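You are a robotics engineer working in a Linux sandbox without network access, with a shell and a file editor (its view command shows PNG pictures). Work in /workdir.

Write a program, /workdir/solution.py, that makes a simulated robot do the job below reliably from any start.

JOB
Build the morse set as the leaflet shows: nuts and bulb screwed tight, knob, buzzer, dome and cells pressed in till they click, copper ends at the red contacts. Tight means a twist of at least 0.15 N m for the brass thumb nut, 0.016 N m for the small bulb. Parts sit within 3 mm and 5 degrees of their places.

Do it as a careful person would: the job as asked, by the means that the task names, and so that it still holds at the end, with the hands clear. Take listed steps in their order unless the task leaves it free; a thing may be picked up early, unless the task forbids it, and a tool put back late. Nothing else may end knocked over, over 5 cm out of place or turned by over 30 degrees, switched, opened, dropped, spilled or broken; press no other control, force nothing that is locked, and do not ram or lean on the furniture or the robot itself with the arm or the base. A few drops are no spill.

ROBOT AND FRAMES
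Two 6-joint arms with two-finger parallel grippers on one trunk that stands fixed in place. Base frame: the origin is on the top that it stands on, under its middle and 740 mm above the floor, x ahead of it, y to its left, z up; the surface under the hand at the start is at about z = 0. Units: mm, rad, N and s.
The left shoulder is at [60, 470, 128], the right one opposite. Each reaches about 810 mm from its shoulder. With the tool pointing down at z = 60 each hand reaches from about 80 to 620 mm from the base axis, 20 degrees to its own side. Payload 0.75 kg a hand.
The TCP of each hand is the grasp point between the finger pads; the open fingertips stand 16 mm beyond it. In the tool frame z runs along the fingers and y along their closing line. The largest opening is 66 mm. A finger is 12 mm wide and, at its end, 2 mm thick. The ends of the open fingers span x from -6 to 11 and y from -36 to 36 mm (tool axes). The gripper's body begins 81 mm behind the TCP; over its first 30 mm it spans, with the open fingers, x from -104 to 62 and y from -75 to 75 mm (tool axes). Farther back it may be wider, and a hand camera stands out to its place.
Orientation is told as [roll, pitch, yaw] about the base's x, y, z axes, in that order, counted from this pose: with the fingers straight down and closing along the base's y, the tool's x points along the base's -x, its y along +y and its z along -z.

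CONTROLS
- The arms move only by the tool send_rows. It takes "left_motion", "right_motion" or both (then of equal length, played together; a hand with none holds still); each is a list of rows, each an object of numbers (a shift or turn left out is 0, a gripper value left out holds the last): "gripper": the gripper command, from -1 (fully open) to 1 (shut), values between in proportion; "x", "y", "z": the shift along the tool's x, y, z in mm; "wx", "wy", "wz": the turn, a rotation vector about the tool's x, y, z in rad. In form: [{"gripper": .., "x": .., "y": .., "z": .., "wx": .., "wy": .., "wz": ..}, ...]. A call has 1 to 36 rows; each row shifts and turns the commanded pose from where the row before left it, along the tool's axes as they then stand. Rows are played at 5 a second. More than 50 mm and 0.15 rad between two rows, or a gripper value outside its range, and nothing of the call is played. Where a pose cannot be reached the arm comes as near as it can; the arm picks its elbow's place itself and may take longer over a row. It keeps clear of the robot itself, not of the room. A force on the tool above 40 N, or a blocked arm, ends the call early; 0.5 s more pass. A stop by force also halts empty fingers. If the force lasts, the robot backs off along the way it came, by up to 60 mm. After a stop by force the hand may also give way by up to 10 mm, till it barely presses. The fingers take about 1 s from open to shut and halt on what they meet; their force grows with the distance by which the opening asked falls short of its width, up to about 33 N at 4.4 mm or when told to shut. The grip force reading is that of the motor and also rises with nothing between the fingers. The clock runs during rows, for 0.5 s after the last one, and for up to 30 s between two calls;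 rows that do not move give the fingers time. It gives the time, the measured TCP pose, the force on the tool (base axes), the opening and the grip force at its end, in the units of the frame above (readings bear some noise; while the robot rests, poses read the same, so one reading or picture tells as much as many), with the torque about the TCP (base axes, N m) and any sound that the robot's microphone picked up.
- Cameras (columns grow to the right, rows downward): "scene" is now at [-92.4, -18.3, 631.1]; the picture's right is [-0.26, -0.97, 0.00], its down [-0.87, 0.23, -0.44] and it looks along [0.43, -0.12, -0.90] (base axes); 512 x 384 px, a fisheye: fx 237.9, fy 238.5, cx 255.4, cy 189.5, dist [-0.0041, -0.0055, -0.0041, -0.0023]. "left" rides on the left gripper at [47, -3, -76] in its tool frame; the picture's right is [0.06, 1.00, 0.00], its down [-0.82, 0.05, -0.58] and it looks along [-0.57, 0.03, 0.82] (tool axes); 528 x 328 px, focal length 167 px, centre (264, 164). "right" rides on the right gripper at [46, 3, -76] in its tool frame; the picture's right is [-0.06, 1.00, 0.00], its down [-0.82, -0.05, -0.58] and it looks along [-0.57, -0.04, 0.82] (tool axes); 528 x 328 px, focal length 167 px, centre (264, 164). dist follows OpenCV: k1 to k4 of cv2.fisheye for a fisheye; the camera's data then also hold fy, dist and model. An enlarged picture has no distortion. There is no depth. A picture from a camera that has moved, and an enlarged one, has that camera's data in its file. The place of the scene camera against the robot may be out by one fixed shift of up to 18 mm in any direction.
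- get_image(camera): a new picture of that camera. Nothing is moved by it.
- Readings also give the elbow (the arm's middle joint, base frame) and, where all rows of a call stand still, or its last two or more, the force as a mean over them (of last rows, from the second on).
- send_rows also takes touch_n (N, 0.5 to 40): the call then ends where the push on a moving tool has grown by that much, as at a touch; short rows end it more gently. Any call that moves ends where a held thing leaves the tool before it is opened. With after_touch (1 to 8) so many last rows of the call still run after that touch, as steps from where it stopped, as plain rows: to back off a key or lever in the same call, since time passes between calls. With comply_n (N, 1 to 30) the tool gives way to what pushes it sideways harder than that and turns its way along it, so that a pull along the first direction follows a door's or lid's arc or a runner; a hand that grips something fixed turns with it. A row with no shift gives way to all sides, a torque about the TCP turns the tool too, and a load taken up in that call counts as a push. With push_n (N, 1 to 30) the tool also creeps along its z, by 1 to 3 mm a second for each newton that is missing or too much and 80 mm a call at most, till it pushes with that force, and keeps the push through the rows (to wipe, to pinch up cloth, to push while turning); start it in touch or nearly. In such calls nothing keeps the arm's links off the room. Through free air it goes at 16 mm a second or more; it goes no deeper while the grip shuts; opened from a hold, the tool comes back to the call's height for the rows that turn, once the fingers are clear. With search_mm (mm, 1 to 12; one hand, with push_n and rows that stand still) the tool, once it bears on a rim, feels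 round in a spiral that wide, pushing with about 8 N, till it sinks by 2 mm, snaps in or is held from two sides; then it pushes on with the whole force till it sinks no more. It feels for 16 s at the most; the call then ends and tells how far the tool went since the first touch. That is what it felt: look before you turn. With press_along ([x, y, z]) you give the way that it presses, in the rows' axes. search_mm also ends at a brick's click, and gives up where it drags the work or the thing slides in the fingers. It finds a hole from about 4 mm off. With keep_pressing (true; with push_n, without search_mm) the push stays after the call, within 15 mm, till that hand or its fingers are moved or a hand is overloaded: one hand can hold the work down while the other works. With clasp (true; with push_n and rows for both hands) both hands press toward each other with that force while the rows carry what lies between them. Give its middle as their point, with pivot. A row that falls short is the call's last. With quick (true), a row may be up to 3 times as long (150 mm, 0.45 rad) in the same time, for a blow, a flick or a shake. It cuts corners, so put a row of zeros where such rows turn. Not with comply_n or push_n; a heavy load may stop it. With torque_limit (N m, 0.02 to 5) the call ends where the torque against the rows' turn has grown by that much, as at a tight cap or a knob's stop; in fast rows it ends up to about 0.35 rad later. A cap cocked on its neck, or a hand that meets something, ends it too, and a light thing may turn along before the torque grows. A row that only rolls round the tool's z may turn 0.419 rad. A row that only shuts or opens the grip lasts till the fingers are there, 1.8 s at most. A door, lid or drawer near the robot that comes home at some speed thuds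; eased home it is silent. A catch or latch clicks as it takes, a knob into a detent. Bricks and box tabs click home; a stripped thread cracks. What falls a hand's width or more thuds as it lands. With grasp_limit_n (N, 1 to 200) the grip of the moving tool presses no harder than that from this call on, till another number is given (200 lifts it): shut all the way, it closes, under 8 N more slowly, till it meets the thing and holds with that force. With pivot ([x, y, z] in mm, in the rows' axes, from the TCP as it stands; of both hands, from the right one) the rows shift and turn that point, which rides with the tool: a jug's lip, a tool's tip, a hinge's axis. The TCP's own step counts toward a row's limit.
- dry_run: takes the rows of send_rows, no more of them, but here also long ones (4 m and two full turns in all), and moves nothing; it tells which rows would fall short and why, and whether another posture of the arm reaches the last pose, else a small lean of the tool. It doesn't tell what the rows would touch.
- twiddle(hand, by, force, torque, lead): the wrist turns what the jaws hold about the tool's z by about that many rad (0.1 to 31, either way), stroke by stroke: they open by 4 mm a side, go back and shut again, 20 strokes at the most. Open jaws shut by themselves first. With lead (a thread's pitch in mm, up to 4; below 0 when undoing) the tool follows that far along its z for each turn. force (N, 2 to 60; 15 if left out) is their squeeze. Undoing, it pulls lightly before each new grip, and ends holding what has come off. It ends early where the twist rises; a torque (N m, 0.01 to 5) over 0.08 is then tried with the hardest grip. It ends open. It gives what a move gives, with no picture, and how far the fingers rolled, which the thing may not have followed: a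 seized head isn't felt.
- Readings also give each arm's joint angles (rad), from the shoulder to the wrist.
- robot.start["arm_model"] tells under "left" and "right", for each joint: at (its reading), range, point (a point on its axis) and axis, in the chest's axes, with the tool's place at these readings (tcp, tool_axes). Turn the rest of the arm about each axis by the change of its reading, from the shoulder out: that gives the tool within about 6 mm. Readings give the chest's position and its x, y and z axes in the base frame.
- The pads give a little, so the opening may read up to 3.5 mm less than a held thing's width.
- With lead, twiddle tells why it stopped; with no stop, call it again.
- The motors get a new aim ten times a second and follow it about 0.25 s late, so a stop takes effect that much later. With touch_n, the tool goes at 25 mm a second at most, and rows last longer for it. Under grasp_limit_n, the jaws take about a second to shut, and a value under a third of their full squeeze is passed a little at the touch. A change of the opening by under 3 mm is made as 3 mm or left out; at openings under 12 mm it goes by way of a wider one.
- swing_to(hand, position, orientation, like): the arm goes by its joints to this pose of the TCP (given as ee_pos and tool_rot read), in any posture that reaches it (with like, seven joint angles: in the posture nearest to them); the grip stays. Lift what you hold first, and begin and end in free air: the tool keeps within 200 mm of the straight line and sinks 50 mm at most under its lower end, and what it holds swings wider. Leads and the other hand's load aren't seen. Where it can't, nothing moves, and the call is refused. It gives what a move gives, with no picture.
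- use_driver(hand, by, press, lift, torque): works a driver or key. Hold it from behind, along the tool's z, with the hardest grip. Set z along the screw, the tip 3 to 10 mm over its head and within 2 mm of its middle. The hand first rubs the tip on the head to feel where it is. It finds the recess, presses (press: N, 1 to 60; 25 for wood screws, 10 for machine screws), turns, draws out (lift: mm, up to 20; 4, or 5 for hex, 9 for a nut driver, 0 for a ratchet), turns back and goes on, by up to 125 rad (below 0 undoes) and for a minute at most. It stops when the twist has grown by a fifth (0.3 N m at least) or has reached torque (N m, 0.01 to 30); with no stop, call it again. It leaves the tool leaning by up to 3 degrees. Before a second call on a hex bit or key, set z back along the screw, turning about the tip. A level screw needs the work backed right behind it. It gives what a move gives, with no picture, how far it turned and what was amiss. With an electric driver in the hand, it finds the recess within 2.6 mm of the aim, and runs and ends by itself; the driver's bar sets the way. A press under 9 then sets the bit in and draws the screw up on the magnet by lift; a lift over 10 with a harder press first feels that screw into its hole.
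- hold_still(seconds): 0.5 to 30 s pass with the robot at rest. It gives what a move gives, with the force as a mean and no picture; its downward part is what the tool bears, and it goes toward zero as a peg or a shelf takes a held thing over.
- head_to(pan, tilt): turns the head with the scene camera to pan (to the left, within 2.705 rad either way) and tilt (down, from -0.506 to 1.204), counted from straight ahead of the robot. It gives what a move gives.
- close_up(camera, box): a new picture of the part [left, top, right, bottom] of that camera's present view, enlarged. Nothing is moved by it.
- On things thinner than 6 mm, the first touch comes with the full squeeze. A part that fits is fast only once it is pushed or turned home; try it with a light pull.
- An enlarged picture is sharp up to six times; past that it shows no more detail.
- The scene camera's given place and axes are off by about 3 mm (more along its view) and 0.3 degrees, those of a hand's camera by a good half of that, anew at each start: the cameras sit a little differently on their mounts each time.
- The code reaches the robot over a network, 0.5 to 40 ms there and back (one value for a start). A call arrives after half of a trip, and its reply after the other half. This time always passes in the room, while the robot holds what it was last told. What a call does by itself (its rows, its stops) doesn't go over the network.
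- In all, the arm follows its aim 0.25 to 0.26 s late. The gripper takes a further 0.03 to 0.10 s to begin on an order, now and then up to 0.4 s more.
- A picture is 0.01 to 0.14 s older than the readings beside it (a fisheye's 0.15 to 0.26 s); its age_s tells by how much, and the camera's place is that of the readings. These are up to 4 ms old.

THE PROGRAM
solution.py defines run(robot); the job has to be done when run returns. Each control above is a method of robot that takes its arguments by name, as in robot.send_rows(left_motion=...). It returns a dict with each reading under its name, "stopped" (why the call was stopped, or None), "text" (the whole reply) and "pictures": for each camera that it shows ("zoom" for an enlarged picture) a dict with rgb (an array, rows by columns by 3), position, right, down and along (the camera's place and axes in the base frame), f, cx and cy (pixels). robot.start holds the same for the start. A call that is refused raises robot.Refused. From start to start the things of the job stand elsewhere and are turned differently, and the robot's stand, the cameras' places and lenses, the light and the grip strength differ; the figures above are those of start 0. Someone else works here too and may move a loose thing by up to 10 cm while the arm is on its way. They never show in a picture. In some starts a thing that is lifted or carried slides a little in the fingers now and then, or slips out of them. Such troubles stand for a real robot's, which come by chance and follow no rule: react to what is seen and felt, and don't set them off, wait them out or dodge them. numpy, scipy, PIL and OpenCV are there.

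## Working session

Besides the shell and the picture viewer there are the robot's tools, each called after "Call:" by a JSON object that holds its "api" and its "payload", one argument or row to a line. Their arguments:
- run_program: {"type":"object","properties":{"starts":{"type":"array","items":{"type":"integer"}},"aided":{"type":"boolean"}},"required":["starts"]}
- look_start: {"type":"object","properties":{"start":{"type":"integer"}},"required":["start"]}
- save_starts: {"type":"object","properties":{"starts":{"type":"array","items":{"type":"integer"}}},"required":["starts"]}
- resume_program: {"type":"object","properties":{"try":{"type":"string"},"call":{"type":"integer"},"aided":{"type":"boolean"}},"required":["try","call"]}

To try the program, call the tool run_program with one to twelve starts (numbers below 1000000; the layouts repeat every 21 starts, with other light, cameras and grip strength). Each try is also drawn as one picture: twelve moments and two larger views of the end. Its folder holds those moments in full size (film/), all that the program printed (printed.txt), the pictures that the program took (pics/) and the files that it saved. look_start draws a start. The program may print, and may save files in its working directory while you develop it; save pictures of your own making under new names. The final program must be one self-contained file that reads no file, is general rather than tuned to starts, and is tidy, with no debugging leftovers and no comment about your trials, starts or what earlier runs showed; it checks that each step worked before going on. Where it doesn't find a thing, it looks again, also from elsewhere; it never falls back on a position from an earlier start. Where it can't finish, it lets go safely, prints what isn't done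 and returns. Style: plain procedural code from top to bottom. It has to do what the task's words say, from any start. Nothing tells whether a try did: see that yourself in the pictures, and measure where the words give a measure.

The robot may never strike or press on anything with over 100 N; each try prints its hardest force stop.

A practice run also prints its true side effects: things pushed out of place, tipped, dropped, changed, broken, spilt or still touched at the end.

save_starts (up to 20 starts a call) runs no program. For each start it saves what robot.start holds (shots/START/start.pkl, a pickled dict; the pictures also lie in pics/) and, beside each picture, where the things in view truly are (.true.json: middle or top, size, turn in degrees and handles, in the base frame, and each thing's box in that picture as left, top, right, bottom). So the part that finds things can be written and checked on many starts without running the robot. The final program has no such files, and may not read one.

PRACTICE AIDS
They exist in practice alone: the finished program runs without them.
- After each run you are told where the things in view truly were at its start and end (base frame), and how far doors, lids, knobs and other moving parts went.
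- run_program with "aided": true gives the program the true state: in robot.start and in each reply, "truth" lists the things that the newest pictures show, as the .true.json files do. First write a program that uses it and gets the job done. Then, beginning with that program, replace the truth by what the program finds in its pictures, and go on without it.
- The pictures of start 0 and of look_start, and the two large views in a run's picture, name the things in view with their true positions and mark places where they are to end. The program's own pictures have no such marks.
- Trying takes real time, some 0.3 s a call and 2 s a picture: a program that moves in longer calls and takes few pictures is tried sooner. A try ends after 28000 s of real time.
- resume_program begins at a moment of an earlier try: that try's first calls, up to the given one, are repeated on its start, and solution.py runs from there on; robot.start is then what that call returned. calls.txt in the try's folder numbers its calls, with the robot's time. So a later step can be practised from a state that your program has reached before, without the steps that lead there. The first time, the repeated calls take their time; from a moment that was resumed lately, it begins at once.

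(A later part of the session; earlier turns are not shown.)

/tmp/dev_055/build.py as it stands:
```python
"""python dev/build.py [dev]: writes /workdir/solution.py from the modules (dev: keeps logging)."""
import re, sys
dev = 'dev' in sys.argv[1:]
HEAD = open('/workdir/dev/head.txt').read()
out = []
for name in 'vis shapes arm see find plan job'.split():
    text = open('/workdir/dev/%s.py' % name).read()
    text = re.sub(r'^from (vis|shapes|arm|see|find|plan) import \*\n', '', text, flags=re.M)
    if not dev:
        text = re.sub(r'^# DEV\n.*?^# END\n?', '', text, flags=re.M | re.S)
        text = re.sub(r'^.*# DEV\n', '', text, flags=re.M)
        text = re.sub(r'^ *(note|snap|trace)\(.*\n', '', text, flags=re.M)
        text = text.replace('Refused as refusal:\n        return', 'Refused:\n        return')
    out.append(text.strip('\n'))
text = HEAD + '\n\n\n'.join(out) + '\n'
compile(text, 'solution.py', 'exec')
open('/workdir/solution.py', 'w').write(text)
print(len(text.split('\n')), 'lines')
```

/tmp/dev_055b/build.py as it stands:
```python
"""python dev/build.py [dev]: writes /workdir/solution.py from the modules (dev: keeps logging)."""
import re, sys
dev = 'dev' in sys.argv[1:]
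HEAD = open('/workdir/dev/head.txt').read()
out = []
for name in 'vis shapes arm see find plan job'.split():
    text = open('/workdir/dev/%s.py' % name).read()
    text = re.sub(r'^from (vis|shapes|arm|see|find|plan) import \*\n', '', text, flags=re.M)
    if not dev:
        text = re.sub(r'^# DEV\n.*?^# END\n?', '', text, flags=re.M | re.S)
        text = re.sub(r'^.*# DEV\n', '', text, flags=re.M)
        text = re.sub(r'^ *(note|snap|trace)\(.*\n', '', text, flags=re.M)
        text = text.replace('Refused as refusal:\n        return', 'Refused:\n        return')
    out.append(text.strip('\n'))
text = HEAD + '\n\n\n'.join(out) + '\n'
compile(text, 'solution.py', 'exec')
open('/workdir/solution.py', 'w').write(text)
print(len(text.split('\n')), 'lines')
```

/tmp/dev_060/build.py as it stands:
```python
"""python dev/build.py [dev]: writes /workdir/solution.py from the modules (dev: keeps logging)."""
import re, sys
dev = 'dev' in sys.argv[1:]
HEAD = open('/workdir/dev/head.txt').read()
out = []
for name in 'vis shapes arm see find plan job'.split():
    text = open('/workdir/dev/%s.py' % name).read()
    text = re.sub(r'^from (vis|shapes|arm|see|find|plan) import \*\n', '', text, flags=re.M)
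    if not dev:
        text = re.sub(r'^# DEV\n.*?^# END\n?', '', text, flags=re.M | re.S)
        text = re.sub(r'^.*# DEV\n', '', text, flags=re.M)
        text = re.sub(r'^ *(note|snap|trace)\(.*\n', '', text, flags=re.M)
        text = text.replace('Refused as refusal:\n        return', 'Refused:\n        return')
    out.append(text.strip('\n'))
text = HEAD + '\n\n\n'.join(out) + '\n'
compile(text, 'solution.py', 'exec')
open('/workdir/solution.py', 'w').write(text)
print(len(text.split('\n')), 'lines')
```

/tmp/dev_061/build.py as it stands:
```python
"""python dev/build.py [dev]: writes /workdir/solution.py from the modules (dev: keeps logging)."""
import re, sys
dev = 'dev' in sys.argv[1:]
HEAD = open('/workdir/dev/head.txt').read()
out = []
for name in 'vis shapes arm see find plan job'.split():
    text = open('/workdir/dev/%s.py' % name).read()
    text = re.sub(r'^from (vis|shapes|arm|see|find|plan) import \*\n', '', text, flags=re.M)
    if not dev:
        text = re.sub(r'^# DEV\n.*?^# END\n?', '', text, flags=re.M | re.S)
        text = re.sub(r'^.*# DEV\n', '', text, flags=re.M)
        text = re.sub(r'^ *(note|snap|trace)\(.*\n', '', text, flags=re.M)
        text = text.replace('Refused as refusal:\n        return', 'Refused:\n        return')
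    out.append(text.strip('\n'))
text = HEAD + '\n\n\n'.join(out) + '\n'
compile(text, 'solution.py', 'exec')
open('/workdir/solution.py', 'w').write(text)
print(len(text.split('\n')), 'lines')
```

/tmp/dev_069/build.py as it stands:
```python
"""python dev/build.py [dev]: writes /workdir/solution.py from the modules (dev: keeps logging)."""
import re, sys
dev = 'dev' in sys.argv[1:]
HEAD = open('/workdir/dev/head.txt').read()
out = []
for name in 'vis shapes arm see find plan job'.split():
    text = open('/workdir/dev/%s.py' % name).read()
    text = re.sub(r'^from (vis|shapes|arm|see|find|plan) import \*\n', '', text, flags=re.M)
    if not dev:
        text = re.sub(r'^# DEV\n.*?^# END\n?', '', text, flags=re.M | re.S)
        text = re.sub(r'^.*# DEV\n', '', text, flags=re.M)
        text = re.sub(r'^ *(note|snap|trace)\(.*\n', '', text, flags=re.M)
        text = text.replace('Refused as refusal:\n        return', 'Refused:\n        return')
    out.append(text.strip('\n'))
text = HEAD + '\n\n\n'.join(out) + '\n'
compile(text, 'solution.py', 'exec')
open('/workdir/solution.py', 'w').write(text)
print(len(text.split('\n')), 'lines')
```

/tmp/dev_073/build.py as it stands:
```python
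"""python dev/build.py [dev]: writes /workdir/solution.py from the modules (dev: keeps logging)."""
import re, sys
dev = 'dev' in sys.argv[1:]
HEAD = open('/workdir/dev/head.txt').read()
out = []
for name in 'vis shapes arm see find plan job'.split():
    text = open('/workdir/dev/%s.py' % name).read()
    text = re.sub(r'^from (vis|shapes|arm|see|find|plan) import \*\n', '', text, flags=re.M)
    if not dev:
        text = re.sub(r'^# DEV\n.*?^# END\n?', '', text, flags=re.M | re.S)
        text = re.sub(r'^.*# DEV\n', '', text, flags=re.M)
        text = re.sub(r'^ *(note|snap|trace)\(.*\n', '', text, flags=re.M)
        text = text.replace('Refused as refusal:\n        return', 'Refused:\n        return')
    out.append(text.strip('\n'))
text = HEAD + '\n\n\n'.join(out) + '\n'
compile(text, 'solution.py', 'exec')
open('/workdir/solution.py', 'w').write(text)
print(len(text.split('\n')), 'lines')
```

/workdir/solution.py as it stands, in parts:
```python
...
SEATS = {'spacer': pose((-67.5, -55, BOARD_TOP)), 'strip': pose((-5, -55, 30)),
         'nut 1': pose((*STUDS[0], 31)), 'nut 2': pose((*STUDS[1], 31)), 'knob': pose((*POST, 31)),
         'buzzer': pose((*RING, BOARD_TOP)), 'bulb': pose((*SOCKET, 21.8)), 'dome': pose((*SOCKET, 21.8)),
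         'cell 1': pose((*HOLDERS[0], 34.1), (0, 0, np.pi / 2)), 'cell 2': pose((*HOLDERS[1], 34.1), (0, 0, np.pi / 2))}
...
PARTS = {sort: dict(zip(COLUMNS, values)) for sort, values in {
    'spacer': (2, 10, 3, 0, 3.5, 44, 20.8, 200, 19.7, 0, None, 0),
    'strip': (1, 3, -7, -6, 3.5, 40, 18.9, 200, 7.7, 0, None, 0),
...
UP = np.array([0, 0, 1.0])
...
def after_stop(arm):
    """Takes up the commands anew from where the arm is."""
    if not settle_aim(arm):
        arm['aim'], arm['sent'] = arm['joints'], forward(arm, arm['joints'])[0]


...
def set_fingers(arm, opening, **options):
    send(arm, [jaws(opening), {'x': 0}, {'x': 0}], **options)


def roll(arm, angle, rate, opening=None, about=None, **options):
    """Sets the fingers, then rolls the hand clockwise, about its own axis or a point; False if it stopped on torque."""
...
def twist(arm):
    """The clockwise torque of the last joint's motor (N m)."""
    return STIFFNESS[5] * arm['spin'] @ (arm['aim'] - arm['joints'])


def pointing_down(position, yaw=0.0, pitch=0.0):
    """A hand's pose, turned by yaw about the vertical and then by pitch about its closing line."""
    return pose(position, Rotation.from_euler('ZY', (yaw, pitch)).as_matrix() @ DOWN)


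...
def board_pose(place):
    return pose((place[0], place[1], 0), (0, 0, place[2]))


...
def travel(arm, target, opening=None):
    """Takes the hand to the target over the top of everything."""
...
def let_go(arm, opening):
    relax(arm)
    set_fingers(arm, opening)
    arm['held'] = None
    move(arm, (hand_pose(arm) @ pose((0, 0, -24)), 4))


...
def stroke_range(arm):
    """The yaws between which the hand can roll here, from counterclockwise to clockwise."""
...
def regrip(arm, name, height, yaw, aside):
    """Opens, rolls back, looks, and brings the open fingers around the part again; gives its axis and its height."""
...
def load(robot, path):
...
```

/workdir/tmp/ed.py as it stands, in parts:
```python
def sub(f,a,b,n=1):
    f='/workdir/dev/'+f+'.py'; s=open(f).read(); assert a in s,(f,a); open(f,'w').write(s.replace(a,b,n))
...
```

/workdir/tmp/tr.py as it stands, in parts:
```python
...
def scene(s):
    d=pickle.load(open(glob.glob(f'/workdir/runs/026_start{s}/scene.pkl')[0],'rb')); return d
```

```bash
cd /workdir/tmp; python - <<'EOF'
from ed import *
sub('shapes',"'spacer': (2, 10, 3, 0, 3.5, 44, 20.8, 200, 19.7, 0, None, 0)","'spacer': (2, 10, 3, 0, 3.5, 44, 20.8, 200, 19.7, 0, None, -1)")
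EOF
cd ..; grep -a "STEP dome\|PLAN bulb\|PLAN spacer" runs/077_start89/log.txt runs/077_start79/log.txt runs/077_start81/log.txt; cat > tmp/x_bulb.py <<'EOF'
def run(robot):
    arms = load(robot, DUMP)
    for a in arms: a['errand'] = a['held'] = None
    arm = arms[1]; scene = arm['scene']; after_stop(arm); name = 'bulb'
    shape = scene['fitted'].pop(name)
    spot = (board_pose(scene['place']) @ SEATS[name])[:3, 3]
    def angle():
        r = robot.get_image(camera='right'); tr = r['truth']; things = tr['things'] if isinstance(tr, dict) else tr
        b = [t for t in things if t['name'] == 'morse board'][0]
        n = [t for t in things if t['name'] == 'small bulb']
        return round((n[0]['yaw'] - b['yaw']) % 360) if n else -1
    def turn(way, count, yaw, step, limit):
        axis, h = regrip(arm, name, 0, yaw, 1.5)
        a0 = angle(); set_fingers(arm, 0, grasp_limit_n=limit); out = []
        for k in range(count):
            roll(arm, way * step, 0.1, about=axis); out.append((angle(), round(twist(arm), 3)))
        print(name, way, limit, 'h %.1f' % h, a0, ' '.join('%d:%.3f' % o for o in out))
    travel(arm, pointing_down(spot + 60 * UP, 0), 30)
    axis, _ = regrip(arm, name, 0, 0, 1.5)
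    first, last = stroke_range(arm)
    turn(1, 8, min(first, last + 2), 0.08, 13)
    turn(-1, 22, last + 0.2, 0.08, 13)
    turn(1, 26, first - 0.1, 0.08, 13)
    turn(1, 8, first - 0.1, 0.08, 30)
    let_go(arm, 40); scene['fitted'][name] = shape
EOF
python dev/build.py dev; cat tmp/x_bulb.py >> solution.py; echo "DUMP='/workdir/runs/077_start89/dome.pkl'" >> solution.py; grep -a -B6 "STEP dome" runs/077_start89/log.txt | cut -c1-120; awk '{print $2}' runs/077_start89/calls.txt | head -0
```

```text
runs/077_start89/log.txt:PLAN spacer left direct True 18 yaw [2.65, -84.44] tilt [0.0, 0.0] grip [0.0, 0.0, 6.0] 20.8
runs/077_start89/log.txt:PLAN bulb right direct True 18 yaw [-1.83, 61.57] tilt [0.0, 0.0] grip [0.0, 0.0, 21.0] 12.2
runs/077_start89/log.txt:STEP dome call 602 time 653.6 926.9
runs/077_start79/log.txt:PLAN spacer left direct True 18 yaw [2.28, 84.86] tilt [0.0, 0.0] grip [0.0, 0.0, 6.0] 20.8
runs/077_start79/log.txt:PLAN bulb right direct True 18 yaw [-0.31, 45.79] tilt [0.0, 0.0] grip [0.0, 0.0, 21.0] 12.2
runs/077_start79/log.txt:STEP dome call 489 time 600.6 803.9
runs/077_start81/log.txt:PLAN spacer left direct True 18 yaw [1.21, 88.49] tilt [0.0, 0.0] grip [0.0, 0.0, 6.0] 20.8
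runs/077_start81/log.txt:PLAN bulb right direct True 18 yaw [-0.37, 56.52] tilt [0.0, 0.0] grip [0.0, 0.0, 21.0] 12.2
runs/077_start81/log.txt:STEP dome call 623 time 706.7 904.1
2028 lines
board 0.823 [0.01, 0.26, -0.27, -0.05, 0.03, 0.03] sd [0.08, 0.1, 0.15, 0.13, 0.11, 0.06]
      snap 171 board
  errors [-0.49, -0.19, 0.53, 0.69, 0.29, -6.72] [-0.25, 0.28, -0.27] [-0.04, 0.03, -0.27] [184.05, -41.4] -87.617
bulb 0.818 [-0.35, -0.87, 0.88, -1.48, 0.38, -0.27]
      snap 172 bulb
  fitted [-0.35, -0.87, 0.88, -1.48, 0.38, -0.27]
STEP dome call 602 time 653.6 926.9
```

Call:
{"api": "resume_program", "payload": {
  "try": "077_start89",
  "call": 602,
  "aided": true
}}

```text
start 89: the program ran to its end; ended at 1030 s after 179 calls; force stops 0; side effects: none; picture: runs/078_start89/film.png
truly, at the start (base frame, mm): morse board middle [179.0, -48.0, 20.0], turned -84.0 degrees; spacer block middle [237.0, 202.0, 10.0], turned 3.0 degrees; brass strip middle [165.0, 273.0, 21.0], turned 3.0 degrees; brass thumb nut middle [157.0, 197.0, 11.0], turned 93.0 degrees; brass thumb nut middle [111.0, 194.0, 11.0], turned 93.0 degrees; round cell middle [224.0, -258.0, 17.0], turned -93.0 degrees; round cell middle [220.0, -328.0, 17.0], turned 87.0 degrees; key knob middle [66.0, 192.0, 15.0], turned 93.0 degrees; buzzer middle [149.0, -249.0, 14.0], turned 87.0 degrees; lamp dome middle [145.0, -329.0, 23.0], turned 87.0 degrees; morse set leaflet middle [422.0, -126.0, 133.0], turned -87.0 degrees; key parts tray middle [167.0, 233.0, 10.0], turned -87.0 degrees; buzzer parts tray middle [172.0, -290.0, 7.0], turned -93.0 degrees
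truly, at the end (base frame, mm): morse board middle [183.0, -41.0, 20.0], turned -87.0 degrees; spacer block middle [125.0, 23.0, 24.0], turned -87.0 degrees; brass strip middle [128.0, -38.0, 35.0], turned -88.0 degrees; brass thumb nut middle [124.0, 51.0, 39.0], turned 169.0 degrees; brass thumb nut middle [126.0, -4.0, 39.0], turned 168.0 degrees; round cell middle [224.0, -258.0, 17.0], turned -93.0 degrees; round cell middle [220.0, -328.0, 17.0], turned 87.0 degrees; key knob middle [132.0, -128.0, 42.0], turned 3.0 degrees; buzzer middle [224.0, -67.0, 28.0], turned 89.0 degrees; small bulb middle [227.0, -131.0, 37.0], turned 137.0 degrees; lamp dome middle [145.0, -329.0, 23.0], turned 87.0 degrees; morse set leaflet middle [422.0, -126.0, 133.0], turned -87.0 degrees; buzzer parts tray middle [172.0, -290.0, 7.0], turned -93.0 degrees; orange t-shirt middle [289.0, 547.0, 31.0], its own corners (two of the hem, then the upper outer ends) [[321.0, 558.0, 9.0], [295.0, 565.0, 1.0], [231.0, 633.0, 1.0], [316.0, 447.0, 2.0]], the middle of its top edge [245.0, 530.0, 2.0], 21% lying open; key parts tray middle [167.0, 233.0, 10.0], turned -87.0 degrees; magnifying glass middle [630.0, 560.0, 9.0], turned -65.0 degrees
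bulb 1 13 h 0.9 224 224:0.140 224:0.143 224:0.133 224:0.073 224:0.127 224:0.147 224:0.128 224:0.127
bulb -1 13 h 2.3 224 229:-0.024 234:0.005 238:-0.020 243:-0.036 247:-0.046 252:-0.005 256:-0.054 261:-0.040 265:-0.051 270:-0.045 275:-0.086 279:-0.036 284:-0.057 288:-0.081 293:-0.002 298:-0.040 302:-0.049 307:0.016 311:-0.072 316:-0.034 321:-0.069 325:-0.037
bulb 1 13 h 0.6 325 321:0.035 316:0.060 311:0.039 307:0.072 302:0.010 298:0.075 293:0.031 289:0.012 284:0.032 280:0.037 275:0.042 270:0.024 266:0.077 261:0.027 257:0.043 252:0.046 248:0.042 243:0.054 238:0.053 234:0.074 230:0.109 225:0.071 224:0.153 224:0.129 224:0.115 224:0.115
bulb 1 30 h 0.3 224 224:0.072 224:0.134 224:0.224 224:0.212 223:0.179 224:0.162 224:0.109 224:0.093
```

```bash
cd /workdir; grep -a "STEP dome\|PLAN bulb" runs/077_start82/log.txt; python dev/build.py dev; sed -e '/turn(-1, 22/d' -e '/turn(1, 26/d' tmp/x_bulb.py >> solution.py; echo "DUMP='/workdir/runs/077_start82/dome.pkl'" >> solution.py
```

```text
PLAN bulb right direct True 18 yaw [-0.81, 55.64] tilt [0.0, 0.0] grip [0.0, 0.0, 21.0] 12.2
STEP dome call 673 time 767.1 1049.6
2028 lines
```

Call:
{"api": "resume_program", "payload": {
  "try": "077_start82",
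  "call": 673,
  "aided": true
}}

```text
start 82: the program ran to its end; ended at 1105 s after 67 calls; force stops 0; side effects: none; picture: runs/079_start82/film.png
truly, at the start (base frame, mm): morse board middle [160.0, -25.0, 20.0], turned -86.0 degrees; spacer block middle [230.0, 198.0, 10.0], turned -1.0 degrees; brass strip middle [164.0, 275.0, 21.0], turned -1.0 degrees; brass thumb nut middle [150.0, 199.0, 11.0], turned 89.0 degrees; brass thumb nut middle [104.0, 200.0, 11.0], turned 89.0 degrees; round cell middle [219.0, -249.0, 17.0], turned -84.0 degrees; round cell middle [225.0, -319.0, 17.0], turned 96.0 degrees; key knob middle [59.0, 201.0, 15.0], turned 89.0 degrees; buzzer middle [143.0, -251.0, 14.0], turned 96.0 degrees; lamp dome middle [151.0, -331.0, 23.0], turned 96.0 degrees; orange t-shirt middle [289.0, 547.0, 31.0], its own corners (two of the hem, then the upper outer ends) [[321.0, 558.0, 9.0], [295.0, 565.0, 1.0], [231.0, 633.0, 1.0], [316.0, 447.0, 2.0]], the middle of its top edge [245.0, 530.0, 2.0], 21% lying open; buzzer parts tray middle [172.0, -289.0, 7.0], turned -84.0 degrees; morse set leaflet middle [438.0, -65.0, 133.0], turned -93.0 degrees; magnifying glass middle [630.0, 560.0, 9.0], turned -65.0 degrees; key parts tray middle [163.0, 235.0, 10.0], turned -91.0 degrees
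truly, at the end (base frame, mm): morse board middle [164.0, -13.0, 20.0], turned -94.0 degrees; spacer block middle [114.0, 58.0, 24.0], turned -94.0 degrees; brass strip middle [110.0, -4.0, 35.0], turned -94.0 degrees; brass thumb nut middle [112.0, 31.0, 39.0], turned 141.0 degrees; brass thumb nut middle [115.0, 85.0, 39.0], turned 129.0 degrees; round cell middle [219.0, -249.0, 17.0], turned -84.0 degrees; round cell middle [225.0, -319.0, 17.0], turned 96.0 degrees; key knob middle [104.0, -94.0, 42.0], turned -8.0 degrees; buzzer middle [202.0, -44.0, 28.0], turned 92.0 degrees; small bulb middle [198.0, -107.0, 37.0], turned 152.0 degrees; lamp dome middle [151.0, -331.0, 23.0], turned 96.0 degrees; buzzer parts tray middle [172.0, -289.0, 7.0], turned -84.0 degrees; orange t-shirt middle [289.0, 547.0, 31.0], its own corners (two of the hem, then the upper outer ends) [[321.0, 558.0, 9.0], [295.0, 565.0, 1.0], [231.0, 633.0, 1.0], [316.0, 447.0, 2.0]], the middle of its top edge [245.0, 530.0, 2.0], 21% lying open; morse set leaflet middle [438.0, -65.0, 133.0], turned -93.0 degrees; key parts tray middle [163.0, 235.0, 10.0], turned -91.0 degrees; magnifying glass middle [630.0, 560.0, 9.0], turned -65.0 degrees
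bulb 1 13 h 0.9 247 246:0.089 246:0.135 246:0.144 246:0.140 246:0.139 246:0.101 246:0.086 246:0.153
bulb 1 30 h 0.8 247 246:0.183 246:0.229 246:0.179 246:0.145 246:0.124 246:0.187 245:0.282 246:0.225
```

```bash
cd /workdir; python dev/build.py; python tmp/lint.py; diff solution.py /tmp/solution_074.py
```

```text
1941 lines
long 0 max 120
undefined move {'opening'}
no doc: ['inverse', 'apply', 'unit', 'camera_pose', 'box', 'disc', 'wire', 'corners_of', 'middle_of', 'eye_of', 'depth_in', 'project', 'rays_at', 'tray_shape', 'read_pose', 'raised', 'take_reading', 'as_row', 'jaws', 'move', 'set_fingers', 'camera_at', 'board_pose', 'heading', 'turned', 'yaw_of', 'forget', 'check_grip', 'let_go', 'run']
[]
424c424
<     'spacer': (2, 10, 3, 0, 3.5, 44, 20.8, 200, 19.7, 0, None, -1),
---
>     'spacer': (2, 10, 3, 0, 3.5, 44, 20.8, 200, 19.7, 0, None, 0),
```

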